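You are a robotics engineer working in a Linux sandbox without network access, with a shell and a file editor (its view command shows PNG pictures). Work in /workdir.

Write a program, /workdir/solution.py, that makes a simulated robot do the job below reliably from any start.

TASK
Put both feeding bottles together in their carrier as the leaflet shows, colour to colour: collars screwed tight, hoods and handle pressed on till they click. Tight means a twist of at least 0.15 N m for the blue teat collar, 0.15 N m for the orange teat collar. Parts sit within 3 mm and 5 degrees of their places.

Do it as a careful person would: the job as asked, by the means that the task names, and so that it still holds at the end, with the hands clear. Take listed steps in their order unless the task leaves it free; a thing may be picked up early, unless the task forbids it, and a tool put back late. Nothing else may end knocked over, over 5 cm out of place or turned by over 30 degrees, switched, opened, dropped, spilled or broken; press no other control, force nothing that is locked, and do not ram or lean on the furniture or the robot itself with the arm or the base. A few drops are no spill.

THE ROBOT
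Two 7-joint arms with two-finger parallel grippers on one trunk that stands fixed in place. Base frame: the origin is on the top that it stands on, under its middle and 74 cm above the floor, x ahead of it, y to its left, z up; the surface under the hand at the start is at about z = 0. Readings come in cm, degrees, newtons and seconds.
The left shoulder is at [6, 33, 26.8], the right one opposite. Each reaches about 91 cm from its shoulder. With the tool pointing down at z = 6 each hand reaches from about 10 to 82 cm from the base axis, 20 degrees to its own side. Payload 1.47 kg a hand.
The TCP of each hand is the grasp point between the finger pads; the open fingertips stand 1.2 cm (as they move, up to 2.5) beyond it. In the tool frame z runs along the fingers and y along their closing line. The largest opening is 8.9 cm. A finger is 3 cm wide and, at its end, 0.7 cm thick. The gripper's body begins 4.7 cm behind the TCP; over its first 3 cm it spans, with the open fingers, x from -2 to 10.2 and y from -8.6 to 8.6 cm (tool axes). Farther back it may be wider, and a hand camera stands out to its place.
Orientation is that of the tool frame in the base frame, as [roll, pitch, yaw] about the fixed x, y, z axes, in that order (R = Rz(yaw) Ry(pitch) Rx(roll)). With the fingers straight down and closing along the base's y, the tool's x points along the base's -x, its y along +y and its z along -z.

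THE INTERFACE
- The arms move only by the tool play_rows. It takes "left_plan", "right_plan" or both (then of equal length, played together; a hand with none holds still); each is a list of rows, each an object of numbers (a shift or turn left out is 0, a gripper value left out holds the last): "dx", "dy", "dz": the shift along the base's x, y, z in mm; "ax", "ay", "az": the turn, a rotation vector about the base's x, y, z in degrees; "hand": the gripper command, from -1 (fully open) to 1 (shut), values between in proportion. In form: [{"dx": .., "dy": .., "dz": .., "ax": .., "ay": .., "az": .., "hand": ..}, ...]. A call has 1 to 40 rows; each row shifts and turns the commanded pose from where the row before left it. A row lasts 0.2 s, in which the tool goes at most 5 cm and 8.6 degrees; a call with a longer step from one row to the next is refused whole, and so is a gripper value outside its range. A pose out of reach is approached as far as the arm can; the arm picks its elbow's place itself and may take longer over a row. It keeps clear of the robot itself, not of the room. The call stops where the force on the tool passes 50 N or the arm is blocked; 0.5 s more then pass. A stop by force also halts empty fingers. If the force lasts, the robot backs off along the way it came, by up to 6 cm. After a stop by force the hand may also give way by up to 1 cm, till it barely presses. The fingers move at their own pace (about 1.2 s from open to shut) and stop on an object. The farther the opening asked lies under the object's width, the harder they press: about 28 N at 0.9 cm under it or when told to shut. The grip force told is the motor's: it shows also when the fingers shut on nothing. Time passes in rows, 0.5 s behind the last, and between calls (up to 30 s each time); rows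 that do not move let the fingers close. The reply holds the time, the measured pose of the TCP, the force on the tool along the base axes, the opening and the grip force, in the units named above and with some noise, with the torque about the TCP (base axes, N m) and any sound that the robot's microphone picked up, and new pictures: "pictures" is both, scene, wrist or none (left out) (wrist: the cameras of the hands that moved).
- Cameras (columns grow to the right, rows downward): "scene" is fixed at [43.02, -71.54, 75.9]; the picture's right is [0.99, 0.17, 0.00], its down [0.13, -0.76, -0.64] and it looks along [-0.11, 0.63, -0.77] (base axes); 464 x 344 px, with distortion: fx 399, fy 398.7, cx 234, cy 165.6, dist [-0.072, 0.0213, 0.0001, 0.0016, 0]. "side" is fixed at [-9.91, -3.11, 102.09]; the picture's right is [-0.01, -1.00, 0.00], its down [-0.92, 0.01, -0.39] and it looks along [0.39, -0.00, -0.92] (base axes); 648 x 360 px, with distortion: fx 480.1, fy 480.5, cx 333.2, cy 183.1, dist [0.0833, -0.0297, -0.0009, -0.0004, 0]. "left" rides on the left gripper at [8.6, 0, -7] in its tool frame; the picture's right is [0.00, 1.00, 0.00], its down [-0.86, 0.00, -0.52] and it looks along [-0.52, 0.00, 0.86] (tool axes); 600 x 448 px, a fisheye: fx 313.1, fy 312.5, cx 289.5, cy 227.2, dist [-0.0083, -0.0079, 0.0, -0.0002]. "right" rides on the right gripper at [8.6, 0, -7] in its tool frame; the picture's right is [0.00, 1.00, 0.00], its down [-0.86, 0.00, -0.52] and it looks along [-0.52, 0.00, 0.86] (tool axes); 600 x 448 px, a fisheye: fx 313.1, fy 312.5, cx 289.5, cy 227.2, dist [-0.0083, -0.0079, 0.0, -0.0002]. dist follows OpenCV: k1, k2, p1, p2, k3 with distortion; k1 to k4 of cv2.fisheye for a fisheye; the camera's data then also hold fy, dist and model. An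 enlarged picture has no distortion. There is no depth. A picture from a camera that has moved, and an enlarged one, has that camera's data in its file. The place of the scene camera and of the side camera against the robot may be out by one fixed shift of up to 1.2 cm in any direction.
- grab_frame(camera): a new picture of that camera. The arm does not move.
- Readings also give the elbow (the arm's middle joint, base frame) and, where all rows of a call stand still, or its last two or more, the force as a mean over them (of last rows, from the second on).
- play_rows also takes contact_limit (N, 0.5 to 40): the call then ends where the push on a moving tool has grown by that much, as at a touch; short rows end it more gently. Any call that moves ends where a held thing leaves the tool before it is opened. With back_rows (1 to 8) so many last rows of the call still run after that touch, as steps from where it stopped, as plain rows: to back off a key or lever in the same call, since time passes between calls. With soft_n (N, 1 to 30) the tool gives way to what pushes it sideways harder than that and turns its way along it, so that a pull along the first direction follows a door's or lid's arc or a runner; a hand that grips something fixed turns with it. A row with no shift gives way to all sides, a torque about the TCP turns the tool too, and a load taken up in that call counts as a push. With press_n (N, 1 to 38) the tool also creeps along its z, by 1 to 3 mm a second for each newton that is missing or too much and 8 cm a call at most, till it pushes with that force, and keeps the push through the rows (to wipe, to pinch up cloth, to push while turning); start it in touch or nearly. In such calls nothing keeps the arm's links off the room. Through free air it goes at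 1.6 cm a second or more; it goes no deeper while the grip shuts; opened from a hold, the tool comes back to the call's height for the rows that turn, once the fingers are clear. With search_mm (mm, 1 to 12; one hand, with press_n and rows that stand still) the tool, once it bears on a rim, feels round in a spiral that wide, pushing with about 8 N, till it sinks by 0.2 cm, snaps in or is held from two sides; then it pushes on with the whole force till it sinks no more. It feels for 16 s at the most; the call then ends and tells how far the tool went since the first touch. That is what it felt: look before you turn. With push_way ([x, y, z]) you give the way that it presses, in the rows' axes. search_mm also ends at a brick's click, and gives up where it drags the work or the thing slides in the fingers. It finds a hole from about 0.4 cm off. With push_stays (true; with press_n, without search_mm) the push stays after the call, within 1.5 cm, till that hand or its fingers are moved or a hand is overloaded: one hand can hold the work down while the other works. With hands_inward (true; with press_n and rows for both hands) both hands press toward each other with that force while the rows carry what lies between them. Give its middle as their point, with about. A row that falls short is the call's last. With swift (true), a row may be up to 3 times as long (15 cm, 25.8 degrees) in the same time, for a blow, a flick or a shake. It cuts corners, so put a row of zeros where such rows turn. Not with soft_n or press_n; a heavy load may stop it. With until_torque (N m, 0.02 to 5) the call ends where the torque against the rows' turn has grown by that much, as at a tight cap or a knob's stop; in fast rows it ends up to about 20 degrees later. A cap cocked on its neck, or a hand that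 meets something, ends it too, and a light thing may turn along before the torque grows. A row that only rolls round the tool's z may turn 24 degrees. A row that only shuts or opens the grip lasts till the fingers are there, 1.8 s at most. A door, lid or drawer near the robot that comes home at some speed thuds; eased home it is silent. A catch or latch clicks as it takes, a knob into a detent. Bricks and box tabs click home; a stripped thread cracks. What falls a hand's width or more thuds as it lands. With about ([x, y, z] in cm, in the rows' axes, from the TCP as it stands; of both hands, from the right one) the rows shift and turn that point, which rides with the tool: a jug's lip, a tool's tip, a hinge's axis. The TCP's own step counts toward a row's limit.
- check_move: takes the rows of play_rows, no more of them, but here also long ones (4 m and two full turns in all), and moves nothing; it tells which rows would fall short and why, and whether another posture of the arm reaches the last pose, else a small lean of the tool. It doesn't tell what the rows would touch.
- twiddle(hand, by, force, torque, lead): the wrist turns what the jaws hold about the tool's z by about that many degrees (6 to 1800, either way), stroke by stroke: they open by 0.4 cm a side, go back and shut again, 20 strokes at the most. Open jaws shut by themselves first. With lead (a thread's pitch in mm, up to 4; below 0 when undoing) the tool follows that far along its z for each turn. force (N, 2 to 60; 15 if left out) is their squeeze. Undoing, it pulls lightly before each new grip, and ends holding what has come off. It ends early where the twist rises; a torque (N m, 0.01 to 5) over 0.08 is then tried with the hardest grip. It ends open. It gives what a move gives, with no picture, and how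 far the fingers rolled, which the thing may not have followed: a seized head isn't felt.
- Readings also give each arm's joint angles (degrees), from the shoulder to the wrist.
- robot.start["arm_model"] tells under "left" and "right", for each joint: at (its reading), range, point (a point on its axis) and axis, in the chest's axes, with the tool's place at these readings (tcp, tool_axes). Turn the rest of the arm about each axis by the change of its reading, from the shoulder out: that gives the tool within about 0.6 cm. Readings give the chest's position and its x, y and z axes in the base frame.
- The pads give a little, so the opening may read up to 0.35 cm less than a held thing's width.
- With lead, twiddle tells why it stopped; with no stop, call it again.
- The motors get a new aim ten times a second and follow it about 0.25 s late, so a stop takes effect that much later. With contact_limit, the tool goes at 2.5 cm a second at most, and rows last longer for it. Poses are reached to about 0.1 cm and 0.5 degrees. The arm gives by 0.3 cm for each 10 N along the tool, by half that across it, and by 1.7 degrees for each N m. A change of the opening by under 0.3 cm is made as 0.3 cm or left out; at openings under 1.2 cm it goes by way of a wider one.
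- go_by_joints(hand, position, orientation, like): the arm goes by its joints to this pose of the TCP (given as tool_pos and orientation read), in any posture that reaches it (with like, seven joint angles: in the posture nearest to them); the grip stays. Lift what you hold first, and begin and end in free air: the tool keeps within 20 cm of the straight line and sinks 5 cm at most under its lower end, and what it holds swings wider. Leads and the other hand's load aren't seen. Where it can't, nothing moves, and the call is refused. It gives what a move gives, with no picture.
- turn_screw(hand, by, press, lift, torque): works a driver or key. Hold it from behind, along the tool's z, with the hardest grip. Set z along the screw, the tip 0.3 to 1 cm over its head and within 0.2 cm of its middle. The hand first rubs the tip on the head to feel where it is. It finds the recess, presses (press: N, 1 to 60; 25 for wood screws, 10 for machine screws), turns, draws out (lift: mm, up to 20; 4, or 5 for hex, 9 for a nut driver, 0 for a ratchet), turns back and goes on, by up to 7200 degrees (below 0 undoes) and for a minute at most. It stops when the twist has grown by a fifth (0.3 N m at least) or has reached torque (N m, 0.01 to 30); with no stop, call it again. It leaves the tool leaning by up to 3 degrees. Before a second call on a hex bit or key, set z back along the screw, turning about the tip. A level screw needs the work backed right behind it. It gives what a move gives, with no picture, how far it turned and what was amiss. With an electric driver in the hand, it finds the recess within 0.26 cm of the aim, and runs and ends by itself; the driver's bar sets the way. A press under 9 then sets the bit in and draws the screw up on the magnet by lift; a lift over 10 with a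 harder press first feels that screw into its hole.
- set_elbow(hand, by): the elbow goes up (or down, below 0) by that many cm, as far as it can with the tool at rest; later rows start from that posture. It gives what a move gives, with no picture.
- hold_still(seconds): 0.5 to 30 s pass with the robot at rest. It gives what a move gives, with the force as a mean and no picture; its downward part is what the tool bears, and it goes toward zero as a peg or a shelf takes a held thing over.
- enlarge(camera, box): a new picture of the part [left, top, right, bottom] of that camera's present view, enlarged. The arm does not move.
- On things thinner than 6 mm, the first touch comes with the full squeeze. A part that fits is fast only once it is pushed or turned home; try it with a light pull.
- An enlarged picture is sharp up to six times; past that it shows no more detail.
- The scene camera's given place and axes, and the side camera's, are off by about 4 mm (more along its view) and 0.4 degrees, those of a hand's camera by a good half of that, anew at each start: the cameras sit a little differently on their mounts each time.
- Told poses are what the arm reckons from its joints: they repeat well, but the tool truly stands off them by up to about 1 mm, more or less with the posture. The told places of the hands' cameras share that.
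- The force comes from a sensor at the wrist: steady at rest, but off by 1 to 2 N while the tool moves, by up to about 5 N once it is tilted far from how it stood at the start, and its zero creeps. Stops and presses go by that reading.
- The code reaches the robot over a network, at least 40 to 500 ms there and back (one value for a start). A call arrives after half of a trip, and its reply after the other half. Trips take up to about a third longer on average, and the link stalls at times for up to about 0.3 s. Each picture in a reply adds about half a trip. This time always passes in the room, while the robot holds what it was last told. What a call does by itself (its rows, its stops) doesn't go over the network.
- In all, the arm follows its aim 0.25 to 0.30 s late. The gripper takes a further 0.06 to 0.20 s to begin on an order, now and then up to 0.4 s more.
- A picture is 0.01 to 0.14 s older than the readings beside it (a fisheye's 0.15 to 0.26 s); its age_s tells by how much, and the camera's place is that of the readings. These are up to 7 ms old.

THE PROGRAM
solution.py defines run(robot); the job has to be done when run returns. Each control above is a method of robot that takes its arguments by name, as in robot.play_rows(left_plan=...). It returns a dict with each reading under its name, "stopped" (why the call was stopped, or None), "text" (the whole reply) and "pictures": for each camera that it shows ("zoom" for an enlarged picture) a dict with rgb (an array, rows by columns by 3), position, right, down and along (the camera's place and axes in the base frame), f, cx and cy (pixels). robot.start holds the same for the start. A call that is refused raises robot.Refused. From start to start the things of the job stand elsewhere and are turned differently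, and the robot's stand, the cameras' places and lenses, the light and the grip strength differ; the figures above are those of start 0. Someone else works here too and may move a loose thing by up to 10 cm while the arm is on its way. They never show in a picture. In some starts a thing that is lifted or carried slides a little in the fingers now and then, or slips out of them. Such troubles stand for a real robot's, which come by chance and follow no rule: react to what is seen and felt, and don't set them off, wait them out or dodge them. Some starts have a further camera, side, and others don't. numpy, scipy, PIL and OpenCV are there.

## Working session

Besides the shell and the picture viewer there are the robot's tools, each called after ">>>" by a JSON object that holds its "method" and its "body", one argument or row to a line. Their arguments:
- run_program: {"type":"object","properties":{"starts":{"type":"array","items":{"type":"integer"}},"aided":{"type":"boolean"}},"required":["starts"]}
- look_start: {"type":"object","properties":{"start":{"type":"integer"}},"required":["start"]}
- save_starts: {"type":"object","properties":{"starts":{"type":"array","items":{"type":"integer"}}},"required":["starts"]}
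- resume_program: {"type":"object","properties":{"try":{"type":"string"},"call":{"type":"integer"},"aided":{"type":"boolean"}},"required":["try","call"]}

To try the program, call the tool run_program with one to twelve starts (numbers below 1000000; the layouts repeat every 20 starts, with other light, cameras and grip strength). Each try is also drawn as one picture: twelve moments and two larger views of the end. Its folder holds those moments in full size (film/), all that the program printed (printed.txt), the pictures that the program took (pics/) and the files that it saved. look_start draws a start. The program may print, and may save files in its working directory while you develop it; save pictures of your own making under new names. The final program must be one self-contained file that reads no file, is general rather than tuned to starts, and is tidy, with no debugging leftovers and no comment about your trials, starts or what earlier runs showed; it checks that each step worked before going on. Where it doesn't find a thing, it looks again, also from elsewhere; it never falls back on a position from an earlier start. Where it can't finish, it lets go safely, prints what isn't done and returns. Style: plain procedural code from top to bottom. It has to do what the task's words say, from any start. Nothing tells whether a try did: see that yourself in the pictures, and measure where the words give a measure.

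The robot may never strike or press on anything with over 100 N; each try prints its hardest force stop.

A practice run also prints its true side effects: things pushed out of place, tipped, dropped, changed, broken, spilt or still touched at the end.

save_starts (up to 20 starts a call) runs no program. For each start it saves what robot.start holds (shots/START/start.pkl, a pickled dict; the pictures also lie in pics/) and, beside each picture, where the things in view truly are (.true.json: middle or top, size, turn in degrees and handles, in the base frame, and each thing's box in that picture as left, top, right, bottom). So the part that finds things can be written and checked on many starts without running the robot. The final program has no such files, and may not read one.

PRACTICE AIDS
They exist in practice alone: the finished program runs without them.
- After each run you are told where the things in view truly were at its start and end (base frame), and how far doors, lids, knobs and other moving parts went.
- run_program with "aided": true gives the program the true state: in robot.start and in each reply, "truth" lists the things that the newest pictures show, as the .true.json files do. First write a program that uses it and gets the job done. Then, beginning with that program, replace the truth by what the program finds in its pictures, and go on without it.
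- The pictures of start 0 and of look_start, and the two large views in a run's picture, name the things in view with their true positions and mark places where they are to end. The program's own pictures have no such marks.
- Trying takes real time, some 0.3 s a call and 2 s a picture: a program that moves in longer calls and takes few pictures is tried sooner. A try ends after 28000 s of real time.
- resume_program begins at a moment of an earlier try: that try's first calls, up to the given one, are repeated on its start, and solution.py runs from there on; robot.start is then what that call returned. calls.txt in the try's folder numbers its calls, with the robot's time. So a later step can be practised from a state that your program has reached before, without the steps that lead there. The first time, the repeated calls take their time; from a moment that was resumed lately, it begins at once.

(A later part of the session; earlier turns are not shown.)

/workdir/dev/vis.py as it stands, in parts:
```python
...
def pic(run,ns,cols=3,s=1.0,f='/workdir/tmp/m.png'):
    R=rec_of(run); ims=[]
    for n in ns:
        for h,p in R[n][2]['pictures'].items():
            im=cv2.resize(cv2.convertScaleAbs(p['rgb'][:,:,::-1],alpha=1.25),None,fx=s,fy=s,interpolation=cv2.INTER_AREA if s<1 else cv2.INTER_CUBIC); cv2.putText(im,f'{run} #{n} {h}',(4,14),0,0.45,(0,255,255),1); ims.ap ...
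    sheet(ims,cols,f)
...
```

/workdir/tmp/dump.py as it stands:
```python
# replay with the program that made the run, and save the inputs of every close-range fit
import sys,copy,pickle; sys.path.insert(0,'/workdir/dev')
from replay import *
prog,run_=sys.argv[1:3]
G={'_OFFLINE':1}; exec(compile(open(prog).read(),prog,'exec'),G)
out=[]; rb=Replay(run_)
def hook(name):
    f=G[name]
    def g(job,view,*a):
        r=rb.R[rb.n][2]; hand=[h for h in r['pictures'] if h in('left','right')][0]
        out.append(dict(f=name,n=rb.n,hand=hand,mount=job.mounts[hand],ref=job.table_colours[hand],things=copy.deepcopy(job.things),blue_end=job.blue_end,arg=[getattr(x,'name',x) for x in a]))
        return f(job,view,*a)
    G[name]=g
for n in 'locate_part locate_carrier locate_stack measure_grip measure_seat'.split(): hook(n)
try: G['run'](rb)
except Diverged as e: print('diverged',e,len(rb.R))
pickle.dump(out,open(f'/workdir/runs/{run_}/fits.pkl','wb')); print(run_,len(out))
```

```bash
cd /workdir && cat src/b_see.py; ls dev; ls runs/032_start71 runs/032_start71/pics | head -30
```

```text
# ---------------------------------------------------------------- geometry

def unit(v):
    return v / (np.linalg.norm(v, axis=-1, keepdims=True) + 1e-12)


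def wrap(degrees):
    return (degrees + 180) % 360 - 180


def heading(v):
    return np.degrees(np.arctan2(v[..., 1], v[..., 0]))


def turn(axis, degrees):
    return Rotation.from_rotvec(unit(np.asarray(axis, float)) * degrees, degrees=True).as_matrix()


def frame_along(axis):
    """The least rotation that takes the vertical to this axis."""
    swing = np.cross(UP, axis)
    sine = np.linalg.norm(swing)
    return turn(swing if sine > 1e-6 else EYE[0], np.degrees(np.arctan2(sine, axis[2])))


def lean_of(pose):
    return float(np.degrees(np.arccos(np.clip(pose[1][2, 2], -1, 1))))


def upright(x, y, z):
    return np.array([x, y, z], float), EYE


def shifted(pose, shift):
    return pose[0] + shift, pose[1]


def compose(a, b):
    return a[0] + a[1] @ b[0], a[1] @ b[1]


def inverse(a):
    return -a[1].T @ a[0], a[1].T


def on_axis(pose, height):
    return pose[0] + pose[1][:, 2] * height


def make_shape(outline):
    corners = np.array([c[:2] for c in outline], float)
    radius, height = corners.max(axis=0)
    solid = np.zeros((int(height * 50) + 3, int(radius * 50) + 8), np.uint8)
    cv2.fillPoly(solid, [np.round(corners * 50 + (0, 1)).astype(np.int32)], 1)
    return {"corners": corners, "sharp": [len(c) > 2 for c in outline], "radius": radius, "height": height,
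            "solid": cv2.erode(solid, np.ones((3, 3), np.uint8)) > 0}


SHAPES = {name: make_shape(outline) for name, outline in OUTLINES.items()}


def model_of(kind):
    """The bodies that a thing is made of, as (kind, pose in the thing's frame)."""
    if kind != "carrier":
        return [(kind, HOME)]
    return [("plate", HOME), ("boss", HOME)] + [("socket", upright(s * SOCKET_OFFSET, 0, 0)) for s in (-1, 1)]


def bodies_at(model, pose):
    return [(kind, compose(pose, place)) for kind, place in model]


def finger_reach(width):
    """How far the fingertips stand beyond the TCP at this opening."""
    return float(np.sqrt(5.5 ** 2 - ((width - 1.8) / 2) ** 2) - 3.0)


# ---------------------------------------------------------------- pictures

def project(view, points):
    local = (points - view["eye"]) @ view["axes"]
    across = np.hypot(local[..., 0], local[..., 1]) + 1e-9
    angle = np.arctan2(across, local[..., 2])
    k, a2 = view["dist"], angle ** 2
    scale = angle * (1 + a2 * (k[0] + a2 * (k[1] + a2 * (k[2] + a2 * k[3])))) / across
    return local[..., :2] * scale[..., None] * view["focal"] + view["centre"]


def rays_through(view, pixels):
    flat = (pixels - view["centre"]) / view["focal"]
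    bent = np.linalg.norm(flat, axis=-1, keepdims=True)
    angle = bent / (1 + view["dist"][0] * bent ** 2 + view["dist"][1] * bent ** 4)
    return np.concatenate([unit(flat) * np.sin(angle), np.cos(angle)], axis=-1) @ view["axes"].T


def sample(image, pixels):
    """Bilinear values of an image at these pixels; zero outside of it."""
    flat = pixels.reshape(-1, 2).astype(np.float32)
    grid = np.pad(flat, ((0, -len(flat) % 512), (0, 0))).reshape(-1, 512, 2)
    values = cv2.remap(image, grid, None, cv2.INTER_LINEAR) if len(flat) else np.zeros((0,) + image.shape[2:])
    return values.reshape((-1,) + image.shape[2:])[:len(flat)].reshape(pixels.shape[:-1] + image.shape[2:])


def table_colour(rgb):
    """The median colour of the wooden top, against which all other colours are judged."""
    pixels = cv2.GaussianBlur(rgb.astype(np.float32), (0, 0), 1.0).reshape(-1, 3) + 4
    red, blue = np.log(pixels[:, 0] / pixels[:, 1]), np.log(pixels[:, 2] / pixels[:, 1])
    wood = (red > 0.18) & (red < 0.65) & (blue < -0.2) & (blue > -0.8) & (red - blue > 0.55) & (pixels[:, 0] > 35)
    return np.median(pixels[wood] if wood.any() else pixels, axis=0)


def colour_masks(relative, reference):
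    soft = cv2.GaussianBlur(relative, (0, 0), 0.9)
    glare = (soft * reference).min(axis=2) > 225
    u, v = np.log(soft[..., 0] / soft[..., 1]), np.log(soft[..., 2] / soft[..., 1])
    masks = {
        "white": (np.hypot(u + 0.23, v - 0.31) < 0.13) & (soft[..., 1] > 0.62) | glare,
        "green": (u < -0.38) & (v < -0.07),
        "tan": (u > -0.24) & (u < -0.045) & (np.abs(v) < 0.14),
        "orange": u > 0.1,
        "blue": (v > 0.4) & (u < -0.3) & (v - u > 0.85),
        "tray": (np.hypot(u + 0.63, v - 0.05) < 0.11) | (np.hypot(u + 0.12, v - 0.7) < 0.12),
        "wood": (np.abs(u) < 0.08) & (np.abs(v) < 0.16),
    }
    return {name: (mask & (soft.max(axis=2) > 0.3)).astype(np.float32) for name, mask in masks.items()}


def make_view(picture, reference, mount, tool, width):
    """A hand camera's picture with its corrected place, colour masks and edge maps."""
    axes = np.array([picture["right"], picture["down"], picture["along"]], float).T
    relative = ((picture["rgb"].astype(np.float32) + 4) / reference).astype(np.float32)
    mix = np.array([[0.35, 0.4, 0.25], [1.2, -1.2, 0], [0, -0.7, 0.7]], np.float32)
    tones = cv2.GaussianBlur(relative @ mix.T, (0, 0), 0.6)
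    gx, gy = (cv2.Sobel(tones, -1, *d, scale=0.125) for d in ((1, 0), (0, 1)))
    xx, yy, xy = (cv2.GaussianBlur((a * b).sum(axis=2), (0, 0), 1.0) for a, b in ((gx, gx), (gy, gy), (gx, gy)))
    eye, axes = compose((np.array(picture["position"], float), axes), mount)
    return {"eye": eye, "axes": axes, "dist": picture["dist"],
            "focal": np.array([picture["f"], picture["fy"]]), "centre": np.array([picture["cx"], picture["cy"]]),
            "tones": tones, "grain": np.dstack([xx - yy, 2 * xy]) / (xx + yy + np.float32(0.004))[..., None],
            "masks": colour_masks(relative, reference), "tool": tool, "width": width}


def lathe_edges(kind, pose, eye):
    """Points and tangents of the outline and the sharp corners that a round body turns to the eye."""
    shape = SHAPES[kind]
    corners = shape["corners"]
    local = pose[1].T @ (eye - pose[0])
    distance, bearing = np.hypot(local[0], local[1]) + 1e-6, np.arctan2(local[1], local[0])
    spacing = max(0.12, np.linalg.norm(local - UP * shape["height"] / 2) / 110)
    sides = np.diff(corners, axis=0)
    normals = unit(np.c_[sides[:, 1], -sides[:, 0]])
    offsets = normals[:, 1] * (local[2] - corners[:-1, 1]) - normals[:, 0] * corners[:-1, 0]
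    radii, heights, angles, slopes = [], [], [], []
    for i, side in enumerate(sides):
        if normals[i, 0] * distance > abs(offsets[i]):
            count = int(np.linalg.norm(side) / spacing)
            along = corners[i] + side * (np.arange(count)[:, None] + 0.5) / max(count, 1)
            for sign in (-1, 1):
                radii.append(along[:, 0])
                heights.append(along[:, 1])
                angles.append(np.full(count, sign * np.arccos(-offsets[i] / (normals[i, 0] * distance))))
                slopes.append(np.tile([side[0], 0, side[1]], (count, 1)))
        if i and sides[i - 1, 0] * side[1] > sides[i - 1, 1] * side[0]:
            around = np.arange(0, 2 * np.pi, spacing / corners[i, 0])
            before, after = (normals[j, 0] * distance * np.cos(around) + offsets[j] > 0 for j in (i - 1, i))
            around = around[(before | after) if shape["sharp"][i] else (before != after)]
            radii.append(np.full(len(around), corners[i, 0]))
            heights.append(np.full(len(around), corners[i, 1]))
            angles.append(around)
            slopes.append(np.tile([0, 1, 0], (len(around), 1)))
    radii, heights, angles, slopes = (np.concatenate(a) for a in (radii, heights, angles, slopes))
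    c, s = np.cos(angles + bearing), np.sin(angles + bearing)
    tangents = np.c_[slopes[:, 0] * c - slopes[:, 1] * s, slopes[:, 0] * s + slopes[:, 1] * c, slopes[:, 2]]
    return pose[0] + np.c_[radii * c, radii * s, heights] @ pose[1].T, unit(tangents) @ pose[1].T


def plate_edges(pose, eye):
    """Points and tangents of the outline of the carrier's foot plate."""
    around = np.linspace(0, 2 * np.pi, 80, endpoint=False) + 0.04
    along = np.linspace(-SOCKET_OFFSET, SOCKET_OFFSET, 36)
    outward = np.r_[np.c_[np.cos(around), np.sin(around)], [(0, 1)] * 36, [(0, -1)] * 36]
    spine = np.r_[np.sign(np.cos(around)) * SOCKET_OFFSET, along, along]
    flat = outward * PLATE_RADIUS + np.c_[spine, 0 * spine]
    facing = np.sum(outward * ((pose[1].T @ (eye - pose[0]))[:2] - flat), axis=1) > 0
    points = np.c_[flat, np.where(facing, 0, PLATE_TOP)]
    return pose[0] + points @ pose[1].T, np.c_[-outward[:, 1], outward[:, 0], 0 * spine] @ pose[1].T


def in_sight(view, points, bodies):
    """Which points lie in the picture and behind neither these bodies nor the camera's own gripper."""
    pixels = project(view, points)
    seen = np.all((pixels > 5) & (pixels < np.array(view["tones"].shape[1::-1]) - 6), axis=1)
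    seen &= np.linalg.norm((pixels - view["centre"]) / view["focal"], axis=1) < 1.0
    rays = unit(view["eye"] - points)
    for kind, pose in bodies:
        shape = SHAPES[kind]
        size = np.hypot(shape["radius"], shape["height"] / 2)
        start, way = (points - pose[0]) @ pose[1], rays @ pose[1]
        nearest = np.sum((UP * shape["height"] / 2 - start) * way, axis=1)
        near = np.linalg.norm(start + way * nearest[:, None] - UP * shape["height"] / 2, axis=1) < size
        steps = nearest[near, None] + np.arange(-size, size, 0.13)
        path = start[near, None] + way[near, None] * steps[..., None]
        rows, columns = shape["solid"].shape
        row = np.clip(np.round(path[..., 2] * 50 + 1).astype(int), 0, rows - 1)
        column = np.clip(np.round(np.hypot(path[..., 0], path[..., 1]) * 50).astype(int), 0, columns - 1)
        seen[near] &= ~np.any(shape["solid"][row, column] & (steps > 0.1), axis=1)
    tool = view["tool"]
    eye, local = tool[1].T @ (view["eye"] - tool[0]), (points - tool[0]) @ tool[1]
    half, reach = view["width"] / 2, finger_reach(view["width"])
    for x in (1.6, 0.8, 0.0, -0.8, -1.6):
        share = (eye[0] - x) / np.maximum(eye[0] - local[:, 0], 1e-6)
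        y, z = np.abs(eye[1] + share * (local[:, 1] - eye[1])), eye[2] + share * (local[:, 2] - eye[2])
        finger = (y > half - 0.03) & (y < half + 1.4) & (z < reach + 0.1)
        links = (z < reach - 3.8) & (y > half - 1.5)
        seen &= ~((share < 1) & (finger | links | (z < -3.6)))
    return seen


def model_edges(view, model, pose, others):
    """The edge points of a model that the camera can see, with their tangents."""
    bodies = bodies_at(model, pose)
    edges = [lathe_edges(k, p, view["eye"]) if k in SHAPES else plate_edges(p, view["eye"]) for k, p in bodies]
    points, tangents = (np.concatenate(a) for a in zip(*edges))
    seen = in_sight(view, points, [body for body in bodies + list(others) if body[0] in SHAPES])
    return points[seen], tangents[seen]


def pixel_normals(view, points, tangents):
    pixels = project(view, points)
    along = unit(project(view, points + 0.01 * tangents) - pixels)
    return pixels, np.c_[-along[:, 1], along[:, 0]]


def measure_edges(view, points, tangents, reach):
    """For each model point: the pixels to the picture's edge along its normal, whether there is one,
    and how that distance changes as the point moves."""
    pixels, normals = pixel_normals(view, points, tangents)
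    steps = np.arange(-reach - 1, reach + 1.01, 0.5)
    line = pixels[:, None] + normals[:, None] * steps[:, None]
    along = np.c_[normals[:, 1], -normals[:, 0]][:, None]
    tones = sum(sample(view["tones"], line + along * s) for s in (-1.2, 0, 1.2)) / 3
    slope = np.linalg.norm(tones[:, 2:] - tones[:, :-2], axis=2)
    before, middle, after = slope[:, :-2], slope[:, 1:-1], slope[:, 2:]
    peaks = (middle >= before) & (middle > after) & (middle > 0.035)
    worth = peaks * middle / (middle + 0.15) * np.exp(-(steps[2:-2] / reach) ** 2)
    best = np.arange(len(points)), worth.argmax(axis=1)
    bend = np.minimum(before[best] - 2 * middle[best] + after[best], -1e-6)
    gaps = steps[2:-2][best[1]] + 0.25 * np.clip((before[best] - after[best]) / bend, -1, 1)
    gains = np.stack([np.sum((project(view, points + 0.01 * d) - pixels) * normals, axis=1) * 100 for d in EYE], axis=1)
    return gaps, worth[best] > 0, gains


def motion_rows(points, gains, pivot, basis):
    """How the edge distances change with a shift along, and a turn (radians) about, the basis's axes."""
    return np.c_[gains @ basis, np.cross(points - pivot, gains) @ basis]


def moved(pose, step, pivot, basis):
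    spin = Rotation.from_rotvec(basis @ step[3:]).as_matrix()
    return pivot + spin @ (pose[0] - pivot) + basis @ step[:3], spin @ pose[1]


def robust_step(rows, gaps, found, spread, so_far, scale):
    """A least squares step that discounts stray edges and is held toward where the fit began."""
    step = np.zeros(len(spread))
    for _ in range(5):
        weighted = rows.T * (found / (1 + ((gaps - rows @ step) / scale) ** 2))
        step = np.linalg.solve(weighted @ rows + np.diag(spread ** -2.0), weighted @ gaps - so_far / spread ** 2)
    return step


def fit_pose(view, model, pose, spread, others=(), basis=EYE, pivot=None, reaches=(4, 3, 2, 2)):
    """Draw a pose onto the picture's edges. spread tells how free its three shifts and turns are.
    Returns the pose and the share of its edge points that lie on an edge."""
    spread = np.maximum(np.r_[spread[:3], np.radians(spread[3:])], 1e-5)
    pivot = pose[0] if pivot is None else pivot
    total, support = np.zeros(6), 0.0
    for reach in reaches:
        points, tangents = model_edges(view, model, pose, others)
        if len(points) < 15:
            return pose, 0.0
        gaps, found, gains = measure_edges(view, points, tangents, reach)
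        rows = motion_rows(points, gains, pivot, basis)
        step = robust_step(rows, gaps, found, spread, total, reach / 3)
        support = float(np.mean(found & (np.abs(gaps - rows @ step) < 1.0)))
        pose, pivot, total = moved(pose, step, pivot, basis), pivot + basis @ step[:3], total + step
    return pose, support


def slide_onto_edges(view, model, pose, shifts, others=()):
    """The pose under that one of the shifts which lays its outline best along the picture's edges."""
    points, tangents = model_edges(view, model, pose, others)
    if len(points) < 15:
        return pose, 0.0
    pick = slice(None, None, len(points) // 120 + 1)
    normals = pixel_normals(view, points[pick], tangents[pick])[1]
    doubled = np.c_[normals[:, 0] ** 2 - normals[:, 1] ** 2, 2 * normals[:, 0] * normals[:, 1]]
    scores = np.sum(sample(view["grain"], project(view, points[pick] + shifts[:, None])) * doubled, axis=2).mean(axis=1)
    return (pose[0] + shifts[scores.argmax()], pose[1]), float(scores.max())


def shift_grid(reach, spacing, first=EYE[0], second=EYE[1]):
    steps = np.arange(-reach, reach + 1e-6, spacing)
    return (steps[:, None, None] * first + steps[None, :, None] * second).reshape(-1, 3)


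def fit_mount(views, carrier):
    """How a hand's camera truly sits on its mount, from several views of the carrier.
    Returns that correction, the carrier's pose and the least share of edges that agree in a view."""
    model, mount, total = model_of("carrier"), HOME, np.zeros(9)
    spread = np.r_[[0.3] * 3, [0.006] * 3, 2, 2, 0.2]
    for _ in range(3):
        rows, gaps, found = [], [], []
        for view in views:
            eye, axes = compose((view["eye"], view["axes"]), mount)
            view = dict(view, eye=eye, axes=axes)
            alone = slide_onto_edges(view, model, carrier, shift_grid(1.2, 0.08))[0]
            alone = fit_pose(view, model, alone, [0.5, 0.5, 0.5, 1, 1, 3])[0]
            points, tangents = model_edges(view, model, alone, [])
            gap, hit, gains = measure_edges(view, points, tangents, 2)
            shared = carrier[0] + (points - alone[0]) @ alone[1] @ carrier[1].T
            rows.append(np.c_[-motion_rows(points, gains, eye, axes),
                              motion_rows(points, gains, carrier[0], EYE)[:, [0, 1, 5]]])
            gaps.append(gap + np.sum(gains * (points - shared), axis=1))
            found.append(hit)
        step = robust_step(np.vstack(rows), np.concatenate(gaps), np.concatenate(found), spread, total, 0.8)
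        mount = compose(mount, (step[:3], Rotation.from_rotvec(step[3:6]).as_matrix()))
        carrier, total = moved(carrier, np.r_[step[6:8], 0, 0, 0, step[8]], carrier[0], EYE), total + step
    agree = [np.sum(f & (np.abs(g - r @ step) < 1.2)) / max(len(f), 100) for r, g, f in zip(rows, gaps, found)]
    return mount, carrier, min(agree)
base.py
brief.sh
drop.py
dump.py
ed.py
fits.py
jobs.py
kin.py
meas.py
mk.sh
mkdrop.sh
mont.py
pm.py
probe.py
replay.py
sec.sh
shapefit.py
summ.py
t1.py
t2.py
t3.py
t4.py
t5.py
t6.py
t7.py
t8.py
t9.py
vis.py
zfit.py
runs/032_start71:
calls.txt
film
film.png
log.txt
pics
printed.txt
rec.pkl
solution.py

runs/032_start71/pics:
000_left.json
000_left.png
000_right.json
000_right.png
000_scene.json
000_scene.png
000_side.json
000_side.png
004_left.json
004_left.png
005_right.json
005_right.png
009_right.json
009_right.png
011_right.json
011_right.png
014_right.json
014_right.png
017_right.json
```

```bash
cd /workdir && cat dev/vis.py dev/replay.py dev/fits.py | head -200; ls runs/032_start71/pics | grep -E '^(22|23|24)'
```

```text
import sys,glob,pickle,time; sys.path.insert(0,'/workdir/dev')
import numpy as np,cv2
np.set_printoptions(precision=2,suppress=True,linewidth=200)
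def load_src(G,files=None):
    for f in sorted(glob.glob('/workdir/src/*.py')): exec(compile(open(f).read(),f,'exec'),G)
load_src(globals())
NOMOUNT=(np.zeros(3),np.eye(3))
def view_of(f,mount=NOMOUNT,ref=None):
    p=pickle.load(open(f,'rb')) if isinstance(f,str) else f
    t=p['tool']; t=(t[0],t[1].as_matrix() if hasattr(t[1],'as_matrix') else t[1])
    v=make_view(p,table_colour(p['rgb']) if ref is None else ref,mount,t,p['w']); v['p']=p; return v
def draw(view,items,size=400,pad=12,label=''):
    P=[];C=[]
    for kind,pose,others in items:
        pts,tan=model_edges(view,model_of(kind) if isinstance(kind,str) else kind,pose,others)
        if not len(pts): continue
        g,f,_=measure_edges(view,pts,tan,2); P.append(project(view,pts)); C.append(f&(abs(g)<1))
    if not P: return np.zeros((size,size,3),np.uint8)
    P=np.concatenate(P);C=np.concatenate(C); c=(P.min(0)+P.max(0))/2; s=size/((P.max(0)-P.min(0)).max()+2*pad)
    M=np.array([[s,0,size/2-s*c[0]],[0,s,size/2-s*c[1]]]); im=cv2.warpAffine(cv2.convertScaleAbs(view['p']['rgb'][:,:,::-1],alpha=1.3),M,(size,size),flags=cv2.INTER_CUBIC)
    for q,ok in zip(P*s+M[:,2],C): cv2.circle(im,tuple((q*8).round().astype(int)),8,(0,255,0) if ok else (0,0,255),-1,cv2.LINE_AA,3)
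    cv2.putText(im,label,(3,13),0,0.45,(0,255,255),1); return im
def sheet(ims,cols,f='/workdir/tmp/m.png'):
    ims=list(ims)
    while len(ims)%cols: ims.append(ims[0]*0)
    cv2.imwrite(f,np.vstack([np.hstack(ims[i:i+cols]) for i in range(0,len(ims),cols)]))
KIND={'feeding bottle':'bottle','vent tube':'vent','teat':'teat','teat collar':'collar','bottle hood':'hood','carrier handle':'handle','bottle carrier':'carrier'}
def true_pose(t):
    k=KIND.get(t['name'].replace('blue ','').replace('orange ',''))
    return k,(np.array([*t['centre'][:2],t['foot_top_z'][0]],float),turn(UP,t['yaw']) if k=='carrier' else EYE)

def colour_of(t):
    n=t['name']; k=true_pose(t)[0]
    return 'blue' if n.startswith('blue') else 'orange' if n.startswith('orange') else {'vent':'green','teat':'tan'}.get(k,'white')
def rec_of(run): return pickle.load(open(f'/workdir/runs/{run}/rec.pkl','rb'))
def tool_of(r,h): return np.array(r[h+'_tool_pos']),Rotation.from_euler('xyz',r[h+'_orientation'],degrees=True).as_matrix()
def views_of(run,mounts=None,count=999):
    out=[];ref={}
    for n,(name,k,r) in enumerate(rec_of(run)):
        if name=='start' or isinstance(r,str) or len(out)>=count: continue
        for h,p in r.get('pictures',{}).items():
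            if h in SIDES:
                ref.setdefault(h,table_colour(p['rgb'])); v=make_view(p,ref[h],(mounts or {}).get(h,HOME),tool_of(r,h),r[h+'_grip_width']); v.update(p=p,hand=h,n=n,truth=r.get('truth')); out.append(v)
    return out
def pic(run,ns,cols=3,s=1.0,f='/workdir/tmp/m.png'):
    R=rec_of(run); ims=[]
    for n in ns:
        for h,p in R[n][2]['pictures'].items():
            im=cv2.resize(cv2.convertScaleAbs(p['rgb'][:,:,::-1],alpha=1.25),None,fx=s,fy=s,interpolation=cv2.INTER_AREA if s<1 else cv2.INTER_CUBIC); cv2.putText(im,f'{run} #{n} {h}',(4,14),0,0.45,(0,255,255),1); ims.append(im)
    sheet(ims,cols,f)
def maskpic(v):
    C=dict(wood=(40,60,90),tray=(70,70,70),white=(255,255,255),green=(0,255,0),tan=(120,220,255),orange=(0,100,255),blue=(255,80,0)); im=np.zeros(v['tones'].shape,np.uint8)
    for k,c in C.items(): im[v['masks'][k]>0]=c
    return im
import json
def old_views(run):
    out=[];ref={}
    for f in sorted(glob.glob(f'/workdir/runs/{run}/pics/*.json')):
        h=f[:-5].split('_')[-1]
        if h not in SIDES or '/000_' in f: continue
        p={k:(np.array(x) if isinstance(x,list) else x) for k,x in json.load(open(f)).items()}; p['rgb']=cv2.imread(f[:-4]+'png')[:,:,::-1].copy()
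        ax=np.array([p['right'],p['down'],p['along']]).T; M=np.array([[0,1,0],[-.8563,0,-.5165],[-.5165,0,.8563]]).T; R=ax@M.T
        ref.setdefault(h,table_colour(p['rgb'])); v=make_view(p,ref[h],HOME,(p['position']-R@[8.63,0,-6.97],R),8.88); v.update(p=p,hand=h); out.append(v)
    return out
"""Replay a recorded try offline; hooks may watch calls. Stops when the program asks for something else."""
import sys,glob,pickle; sys.path.insert(0,'/workdir/dev')
import numpy as np
class Diverged(Exception): pass
class Replay:
    class Refused(Exception): pass
    def __init__(s,run):
        s.R=pickle.load(open(f'/workdir/runs/{run}/rec.pkl','rb')); s.start=s.R[0][2]; s.n=0
    def __getattr__(s,name):
        def call(**k):
            s.n+=1
            if s.n>=len(s.R) or s.R[s.n][0]!=name or set(s.R[s.n][1])!=set(k): raise Diverged(s.n)
            r=s.R[s.n][2]
            if isinstance(r,str): raise s.Refused(r)
            return r
        return call
from vis import *
import copy
_NAMES = {'bottle': 'feeding bottle', 'vent': 'vent tube', 'teat': 'teat', 'collar': 'teat collar', 'hood': 'bottle hood', 'handle': 'carrier handle', 'carrier': 'bottle carrier'}
def truth_of(truth,t,pose=None):
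    pose=pose or t.pose
    mid=on_axis(pose,1.7 if t.kind=='carrier' else SHAPES[t.kind]['height']/2)
    c=[x for x in truth if x['name'] in (_NAMES[t.kind],t.colour+' '+_NAMES[t.kind])]
    if not c: return None,None
    x=min(c,key=lambda x:np.linalg.norm(mid-x['centre'])); return mid-x['centre'],x
def cases(runs,names):
    for run in runs:
        R=rec_of(run)
        for c in pickle.load(open(f'/workdir/runs/{run}/fits.pkl','rb')):
            if c['f'] not in names: continue
            r=R[c['n']][2]; h=c['hand']; p=r['pictures'][h]
            v=make_view(p,c['ref'],c['mount'],tool_of(r,h),r[h+'_grip_width']); v.update(p=p,hand=h,n=c['n'],truth=r.get('truth'),run=run)
            job=new_job(SimpleNamespace(start=R[0][2])); fresh=job.things
            job.fixtures=c.get('fixtures',job.fixtures); job.edges=c.get('edges',job.edges); job.things=c['things']; job.blue_end=c['blue_end']; job.reply=r
            for k,t in job.things.items():
                for a,b in vars(fresh[k]).items():
                    if not hasattr(t,a): setattr(t,a,b)
            for t in job.things.values(): t.hold=t.hold and Hold(*t.hold)
            yield c,job,v
R18=[f'018_start{s}' for s in (0,2,3,4,5,6)]
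224_left.json
224_left.png
229_right.json
229_right.png
247_left.json
247_left.png
```

```bash
cd /workdir && cat src/d_arm.py
```

```text
# ---------------------------------------------------------------- reach and clearance

def tool_frame(azimuth, lean):
    return Rotation.from_euler("xyz", [180, lean, azimuth], degrees=True).as_matrix()


def azimuth_of(tool):
    return heading(tool[1][:, 1]) + 90


def shoulder_of(job, hand):
    return np.array(job.start["arm_model"][hand]["point"][0]) + job.start["chest position"]


def arm_chain(job, hand, joints):
    """For each set of joint readings: the TCP, the tool's axes, and the joints' points and axes."""
    model = job.start["arm_model"][hand]
    frames = np.tile(EYE, (len(joints), 1, 1))
    origins = np.tile(job.start["chest position"], (len(joints), 1))
    points, axes = [], []
    for point, axis, change in zip(np.array(model["point"]), unit(np.array(model["axis"])), (joints - model["at"]).T):
        points.append(origins + frames @ point)
        axes.append(frames @ axis)
        frames = frames @ Rotation.from_rotvec(np.outer(change, axis), degrees=True).as_matrix()
        origins = points[-1] - frames @ point
    tcp, tool_axes = origins + frames @ model["tcp"], frames @ np.array(model["tool_axes"]).T
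    return tcp, tool_axes, np.stack(points, 1), np.stack(axes, 1)


def solve_postures(job, hand, tools):
    """For each tool pose: joint readings that reach it with the elbow up, and how awkward they are."""
    positions, frames = (np.array(a) for a in zip(*tools))
    side, (low, high) = SIDES[hand], np.array(job.start["arm_model"][hand]["range"]).T
    bearing = heading(positions - 18 * frames[:, :, 2] - shoulder_of(job, hand))
    joints = np.tile([0.0, 0, 0, 130, 0, 60, 0], (len(positions), 1))
    joints[:, 0], joints[:, 6] = -side * bearing, side * wrap(heading(frames[:, :, 1]) + 90 - bearing)
    easy_low, easy_high = np.array([[-90, -55, -60, 40, -105, 22, -145], [110, 80, 60, 165, 105, 130, 145]])
    for stage in range(45):
        tcp, axes, points, pins = arm_chain(job, hand, joints)
        miss = np.c_[positions - tcp, 20 * Rotation.from_matrix(frames @ axes.transpose(0, 2, 1)).as_rotvec()]
        gains = np.concatenate([np.cross(pins, tcp[:, None] - points), 20 * pins], axis=2)
        ease = np.radians(np.clip(joints, easy_low, easy_high) - joints) * (0.5 if stage < 35 else 0)
        rest = miss - np.einsum("nj,njk->nk", ease, gains)
        step = ease + (gains @ np.linalg.solve(gains.transpose(0, 2, 1) @ gains + np.eye(6), rest[..., None]))[..., 0]
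        step *= np.minimum(1, 0.3 / (np.abs(step).max(axis=1, keepdims=True) + 1e-9))
        joints = np.clip(joints + np.degrees(step), low + 2, np.minimum(high - 2, 173.5))
    strain = np.abs(np.clip(joints, easy_low, easy_high) - joints) / (20, 25, 25, 5, 25, 10, 12)
    return joints, np.sum(strain ** 2, axis=1) + 100 * (np.linalg.norm(miss, axis=1) > 0.15)


def gripper_balls(width):
    """Balls (x, y, z, radius) in the tool frame that fill the gripper with its camera and wrist."""
    half, reach = width / 2, finger_reach(width)
    finger = [(x, half + radius, reach - back, radius)
              for x in (-1.1, 0, 1.1) for back, radius in ((0.45, 0.45), (1.6, 0.6), (3, 0.7))]
    link = [(0, half + 1.3, reach - 4.6, 1.5), (0, half + 2.9, reach - 6.3, 1.3), (0, 5.4 + half / 2, reach - 7.7, 1.3)]
    body = [(0, 3.2, -7, 2.6), (0, 1.8, -9.5, 3.8), (0, 1.8, -13, 3.8)]
    middle = [(0, 0, -7, 2.6), (0, 0, -17, 4.2), (0, 0, -21, 4.6), (0, 0, -25, 5.2), (8.7, 0, -7.2, 1.7),
              (10, 0, -8.5, 1.7), (7, 0, -9.8, 1.3), (5, 0, -11, 1.3)]
    one_side = np.array(finger + link + body)
    return np.vstack([one_side, one_side * (1, -1, 1, 1), middle])


def part_balls(kind, pose):
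    discs = discs_of(kind)
    return np.c_[pose[0] + np.c_[discs[:, 0], 0 * discs[:, 0], discs[:, 1]] @ pose[1].T, discs[:, 2]]


def balls_at(balls, tools):
    positions, frames = (np.array(a) for a in zip(*tools))
    centres = positions[:, None] + np.einsum("nij,bj->nbi", frames, balls[:, :3])
    return np.concatenate([centres, np.broadcast_to(balls[:, 3:], centres.shape[:2] + (1,))], axis=2)


def posts_under(balls):
    """Posts (x, y, top, radius) that stand on the table and hold these balls."""
    return np.c_[balls[:, :2], balls[:, 2] + balls[:, 3], balls[:, 3]]


def posts_of(kind, pose):
    if kind == "carrier":
        return part_balls(kind, pose)
    if lean_of(pose) < 10:
        return np.array([[*pose[0][:2], pose[0][2] + SHAPES[kind]["height"], SHAPES[kind]["radius"]]])
    return posts_under(part_balls(kind, pose))


def obstacles(job, without=()):
    """Everything on the table as posts, save these things and what is held."""
    things = [t for t in job.things.values() if t.pose is not None and t.grip is None and t.name not in without]
    return np.vstack([job.fixtures] + [posts_of(t.kind, t.pose) for t in things])


def clearance(balls, posts):
    """For each set of balls, the least gap to the posts."""
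    beside = np.linalg.norm(balls[:, :, None, :2] - posts[:, :2], axis=3) - posts[:, 3]
    above = balls[:, :, None, 2] - posts[:, 2]
    gaps = np.hypot(np.maximum(beside, 0), np.maximum(above, 0)) + np.minimum(np.maximum(beside, above), 0)
    return (gaps - balls[:, :, None, 3]).min(axis=(1, 2))


def pose_costs(job, hand, tools, width, posts):
    """How bad each of these tool poses, and the way down to it, is for the arm's joints and for its room;
    and the joint readings. A wall may stand at the table's end, so the whole arm keeps within that."""
    joints, strain = solve_postures(job, hand, tools + [shifted(tool, 10 * UP) for tool in tools])
    bulges = SIDES[hand] * arm_chain(job, hand, joints)[2][:, 3:5, 1] + (10, 11)
    strain, bulge = (a.reshape(2, -1).max(axis=0) for a in (strain, bulges.max(axis=1)))
    balls = balls_at(gripper_balls(width), tools)
    over_table = np.where(balls[..., 3] > 1, balls[..., 2] - balls[..., 3] - 0.7, 9).min(axis=1)
    outermost = np.maximum(bulge, (SIDES[hand] * balls[..., 1] + balls[..., 3]).max(axis=1))
    room = np.min([clearance(balls, posts), over_table, job.edges[hand] - outermost], axis=0)
    return strain + 0.8 * np.maximum(2.5 - room, 0) ** 2 + 20 * np.maximum(0.4 - room, 0), joints[:len(tools)]


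# ---------------------------------------------------------------- moving

def tool_pose(job, hand):
    return (np.array(job.reply[hand + "_tool_pos"]),
            Rotation.from_euler("xyz", job.reply[hand + "_orientation"], degrees=True).as_matrix())


def opening(job, hand):
    return job.reply[hand + "_grip_width"]


def held_by(job, hand):
    return next((t for t in job.things.values() if t.grip is not None and t.hand == hand), None)


def take_reply(job, reply):
    """Keep a call's readings. Returns why the call stopped early, or None."""
    job.reply = reply
    job.clicks += any(sound in str(reply.get("heard")) for sound in ("click", "snap"))
    return reply["stopped"]


def play(job, hand, rows, **options):
    """Play rows in as many calls as they need. Returns why they stopped early, or None."""
    for first in range(0, len(rows), 40):
        if take_reply(job, job.robot.play_rows(**{hand + "_plan": rows[first:first + 40]}, **options)):
            return job.reply["stopped"]
    return None


def rows_along(poses):
    rows = []
    for before, after in zip(poses, poses[1:]):
        spin = Rotation.from_matrix(after[1] @ before[1].T).as_rotvec(degrees=True)
        rows.append(dict(zip(("dx", "dy", "dz", "ax", "ay", "az"), np.r_[10 * (after[0] - before[0]), spin].tolist())))
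    return rows


def straight_path(start, goal, pace):
    spin = Rotation.from_matrix(goal[1] @ start[1].T).as_rotvec(degrees=True)
    count = int(max(np.linalg.norm(goal[0] - start[0]) / pace, np.linalg.norm(spin) / 8)) + 1
    return [(start[0] + (goal[0] - start[0]) * s, Rotation.from_rotvec(spin * s, degrees=True).as_matrix() @ start[1])
            for s in np.linspace(0, 1, count + 1)]


def move(job, hand, goal, pace=3.5, **options):
    """Go straight to a pose, by pace cm a row. Returns why the hand stopped early, or None."""
    return play(job, hand, rows_along(straight_path(tool_pose(job, hand), goal, pace)) + [{}], **options)


def ease_to(job, hand, goal, limit):
    """Go gently to a pose. Returns whether the hand met something on the way."""
    return move(job, hand, goal, 0.4, contact_limit=limit) is not None


def approach(job, hand, goal):
    """Go straight to a pose: gently, if there is little room. Returns whether the hand met something."""
    if clearance(balls_at(gripper_balls(opening(job, hand)), [goal]), obstacles(job))[0] < 0.8:
        return ease_to(job, hand, goal, 6)
    return move(job, hand, goal) is not None


def rise(job, hand, height):
    move(job, hand, shifted(tool_pose(job, hand), UP * height))


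def arrived(job, hand, goal):
    now = tool_pose(job, hand)
    return np.linalg.norm(now[0] - goal[0]) < 0.5 and np.trace(now[1].T @ goal[1]) > 2.997


def grip_row(width):
    return {"hand": float(np.clip(1 - 2 * width / FULL_OPENING, -1, 1))}


def set_opening(job, hand, width):
    play(job, hand, [grip_row(width), {}])


def joint_path(job, hand, first, last):
    """The tool's poses on the straight way between two sets of joint readings."""
    return list(zip(*arm_chain(job, hand, np.linspace(first, last, int(np.abs(last - first).sum() / 10) + 2))[:2]))


def passes_over(balls, posts):
    """Whether these balls are all well above the table and the posts near them."""
    balls = balls.reshape(-1, 4)
    beside = np.linalg.norm(balls[:, None, :2] - posts[:, :2], axis=2) - posts[:, 3] - balls[:, 3:]
    return np.all(balls[:, 2] - balls[:, 3] > np.where(beside < 4.5, posts[:, 2], 1).max(axis=1) + 2.2)


def plan_crossing(job, hand, goal, width):
    """The lowest way by the joints on which a hand and its load pass over all that is on the table:
    the poses over its start and its goal, and the joint readings there."""
    load, start, posts = held_by(job, hand), tool_pose(job, hand), obstacles(job)
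    balls = np.vstack([gripper_balls(width)] + ([part_balls(load.kind, load.grip)] if load else []))
    ends = [shifted(pose, UP * max(0, z - pose[0][2])) for z in np.arange(2, 46, 1.5) for pose in (start, goal)]
    joints = solve_postures(job, hand, ends)[0]
    joints[::2] += job.reply[hand + "_joint angles"] - joints[0]
    for i in range(0, len(ends), 2):
        if passes_over(balls_at(balls, joint_path(job, hand, joints[i], joints[i + 1])), posts[posts[:, 2] < 30]):
            break
    return ends[i:i + 2], joints[i:i + 2]


def cross_over(job, hand, goal, width=None):
    """Go up, across and down to a pose. Returns whether the hand got there.
    The crossing goes by the joints, since over long rows the elbow wanders off."""
    (over_start, over_goal), joints = plan_crossing(job, hand, goal, opening(job, hand) if width is None else width)
    rows = [] if arrived(job, hand, over_start) else rows_along(straight_path(tool_pose(job, hand), over_start, 3.5))
    if width is not None and abs(width - opening(job, hand)) > 0.2:
        rows.append(grip_row(width))
    if play(job, hand, rows) or tool_pose(job, hand)[0][2] < over_start[0][2] - 2:
        return False
    angles = Rotation.from_matrix(over_goal[1]).as_euler("xyz", degrees=True)
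    try:
        stopped = take_reply(job, job.robot.go_by_joints(hand=hand, position=over_goal[0].tolist(),
                                                         orientation=angles.tolist(), like=joints[1].tolist()))
    except job.robot.Refused:
        if solve_postures(job, hand, [over_goal])[1][0] > 60:
            return False
        path = [tool_pose(job, hand)] + joint_path(job, hand, *joints)[1:-1] + [over_goal]
        rows = [row for ends in zip(path, path[1:]) for row in rows_along(straight_path(*ends, 4.5))]
        stopped = play(job, hand, rows)
    if not stopped and not arrived(job, hand, goal):
        stopped = approach(job, hand, goal)
    return not stopped and arrived(job, hand, goal)


def park(job, hand):
    """Take a hand out of the other one's way."""
    place = np.array([33, min(46, job.edges[hand] - 14) * SIDES[hand], 32.0])
    if hand not in job.parked and cross_over(job, hand, (place, tool_frame(0, 0))):
        job.parked.add(hand)


def travel(job, hand, goal, width=None):
    """Take a hand to a pose once the other is out of the way or holds a bottle. Returns whether it got there."""
    if job.holder is None:
        park(job, OTHER[hand])
    job.parked.discard(hand)
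    return cross_over(job, hand, goal, width)


def look(job, hand):
    """A view from a hand's camera, taken at rest."""
    play(job, hand, [{}], pictures="wrist")
    picture = job.reply["pictures"][hand]
    if hand not in job.table_colours:
        job.table_colours[hand] = table_colour(picture["rgb"])
    return make_view(picture, job.table_colours[hand], job.mounts[hand], tool_pose(job, hand), opening(job, hand))
```

```bash
cd /workdir && cat > /tmp/t71.py <<'E'
import sys; sys.path.insert(0,'/workdir/dev')
from fits import *
pic('032_start71',[225,230,233,236,239,285],cols=3,s=0.8)
E
python3 /tmp/t71.py; ls runs/032_start71; grep -n "fits.pkl" -r dev/*.py | head
```

```text
calls.txt
film
film.png
log.txt
pics
printed.txt
rec.pkl
solution.py
dev/dump.py:19:    pickle.dump(out,open(f'/workdir/runs/{run_}/fits.pkl','wb')); print(run_,len(out))
dev/fits.py:13:        for c in pickle.load(open(f'/workdir/runs/{run}/fits.pkl','rb')):
```

View /workdir/tmp/m.png

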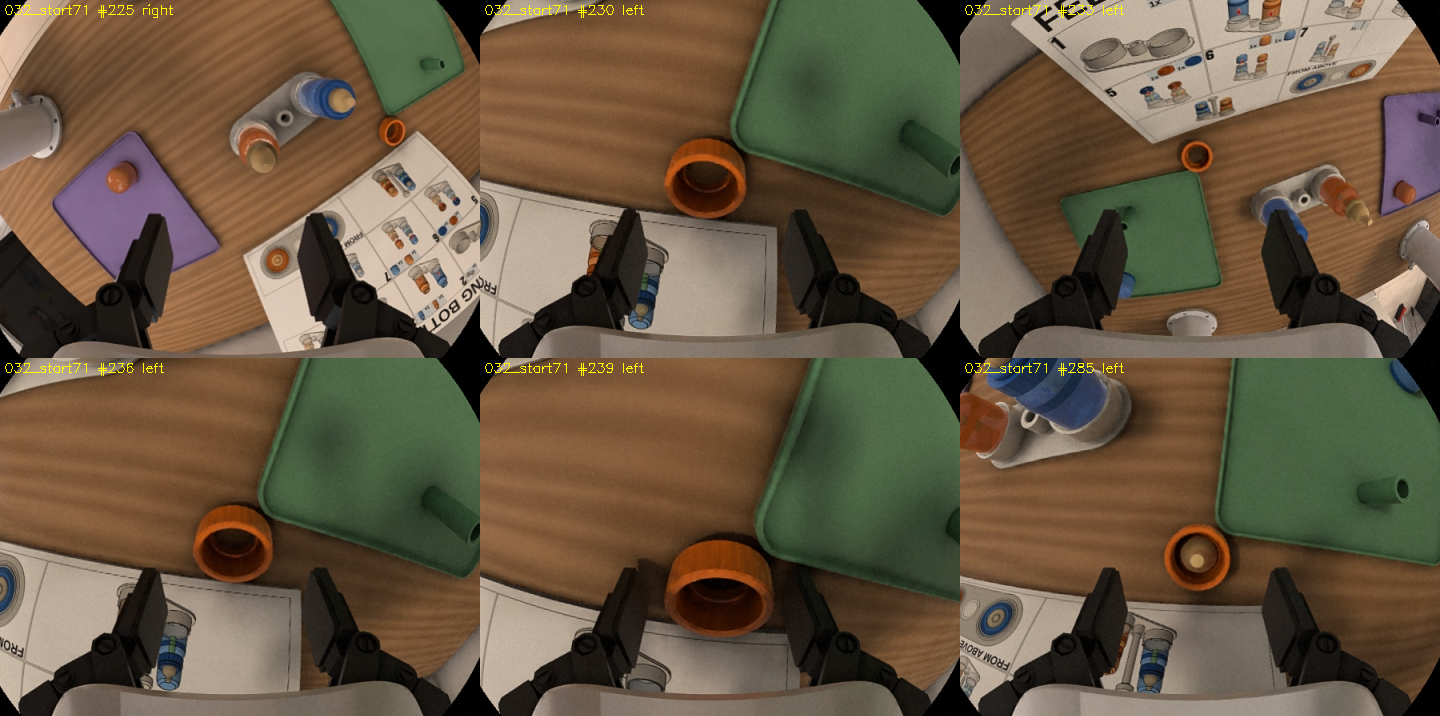

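```bash
cd /workdir && cat dev/dump.py; ls runs/*/fits.pkl | wc -l; ls runs/*/fits.pkl | tr '\n' ' '; grep -l "on_its_head\|lay_down" runs/*/log.txt | tr '\n' ' '
```

```text
# replay with the program that made the run, and save the job's state at every look
import sys,copy,pickle,inspect; sys.path.insert(0,'/workdir/dev')
from replay import *
for run_ in sys.argv[1:]:
    prog=f'/workdir/runs/{run_}/solution.py'
    G={'_OFFLINE':1}; exec(compile(open(prog).read(),prog,'exec'),G)
    out=[]; rb=Replay(run_); f=G['look']
    def g(job,hand):
        v=f(job,hand); fr=inspect.currentframe().f_back; name=fr.f_code.co_name
        if name=='face_carrier': fr=fr.f_back
        t=fr.f_locals.get('part') or fr.f_locals.get('thing')
        out.append(dict(f=name,n=rb.n,hand=hand,mount=job.mounts[hand],ref=job.table_colours[hand],things=copy.deepcopy(job.things),blue_end=job.blue_end,arg=[getattr(t,'name',None)],fixtures=job.fixtures,edges=job.edges))
        return v
    G['look']=g
    try: G['run'](rb)
    except Diverged as e: print('diverged',e,len(rb.R))
    for c in out:
        for t in c['things'].values(): t.hold=t.hold and tuple(t.hold); t.failures=[]
    pickle.dump(out,open(f'/workdir/runs/{run_}/fits.pkl','wb')); print(run_,len(out))
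59
runs/018_start0/fits.pkl runs/018_start2/fits.pkl runs/018_start3/fits.pkl runs/018_start4/fits.pkl runs/018_start5/fits.pkl runs/018_start6/fits.pkl runs/021_start18/fits.pkl runs/021_start19/fits.pkl runs/021_start21/fits.pkl runs/021_start33/fits.pkl runs/022_start40/fits.pkl runs/022_start41/fits.pkl runs/022_start42/fits.pkl runs/022_start43/fits.pkl runs/022_start44/fits.pkl runs/022_start45/fits.pkl runs/022_start46/fits.pkl runs/022_start47/fits.pkl runs/022_start48/fits.pkl runs/022_start49/fits.pkl runs/022_start53/fits.pkl runs/022_start55/fits.pkl runs/023_start42/fits.pkl runs/023_start43/fits.pkl runs/023_start44/fits.pkl runs/023_start45/fits.pkl runs/023_start46/fits.pkl runs/023_start48/fits.pkl runs/023_start55/fits.pkl runs/024_start42/fits.pkl runs/024_start43/fits.pkl runs/024_start44/fits.pkl runs/024_start46/fits.pkl runs/024_start48/fits.pkl runs/024_start55/fits.pkl runs/027_start103/fits.pkl runs/027_start104/fits.pkl runs/027_start109/fits.pkl runs/028_start112/fits.pkl runs/028_start115/fits.pkl runs/028_start118/fits.pkl runs/029_start122/fits.pkl runs/029_start123/fits.pkl runs/029_start124/fits.pkl runs/029_start125/fits.pkl runs/029_start126/fits.pkl runs/029_start127/fits.pkl runs/029_start128/fits.pkl runs/029_start129/fits.pkl runs/029_start130/fits.pkl runs/029_start131/fits.pkl runs/029_start132/fits.pkl runs/029_start133/fits.pkl runs/031_start61/fits.pkl runs/031_start64/fits.pkl runs/031_start65/fits.pkl runs/031_start67/fits.pkl runs/031_start68/fits.pkl runs/031_start69/fits.pkl 
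```

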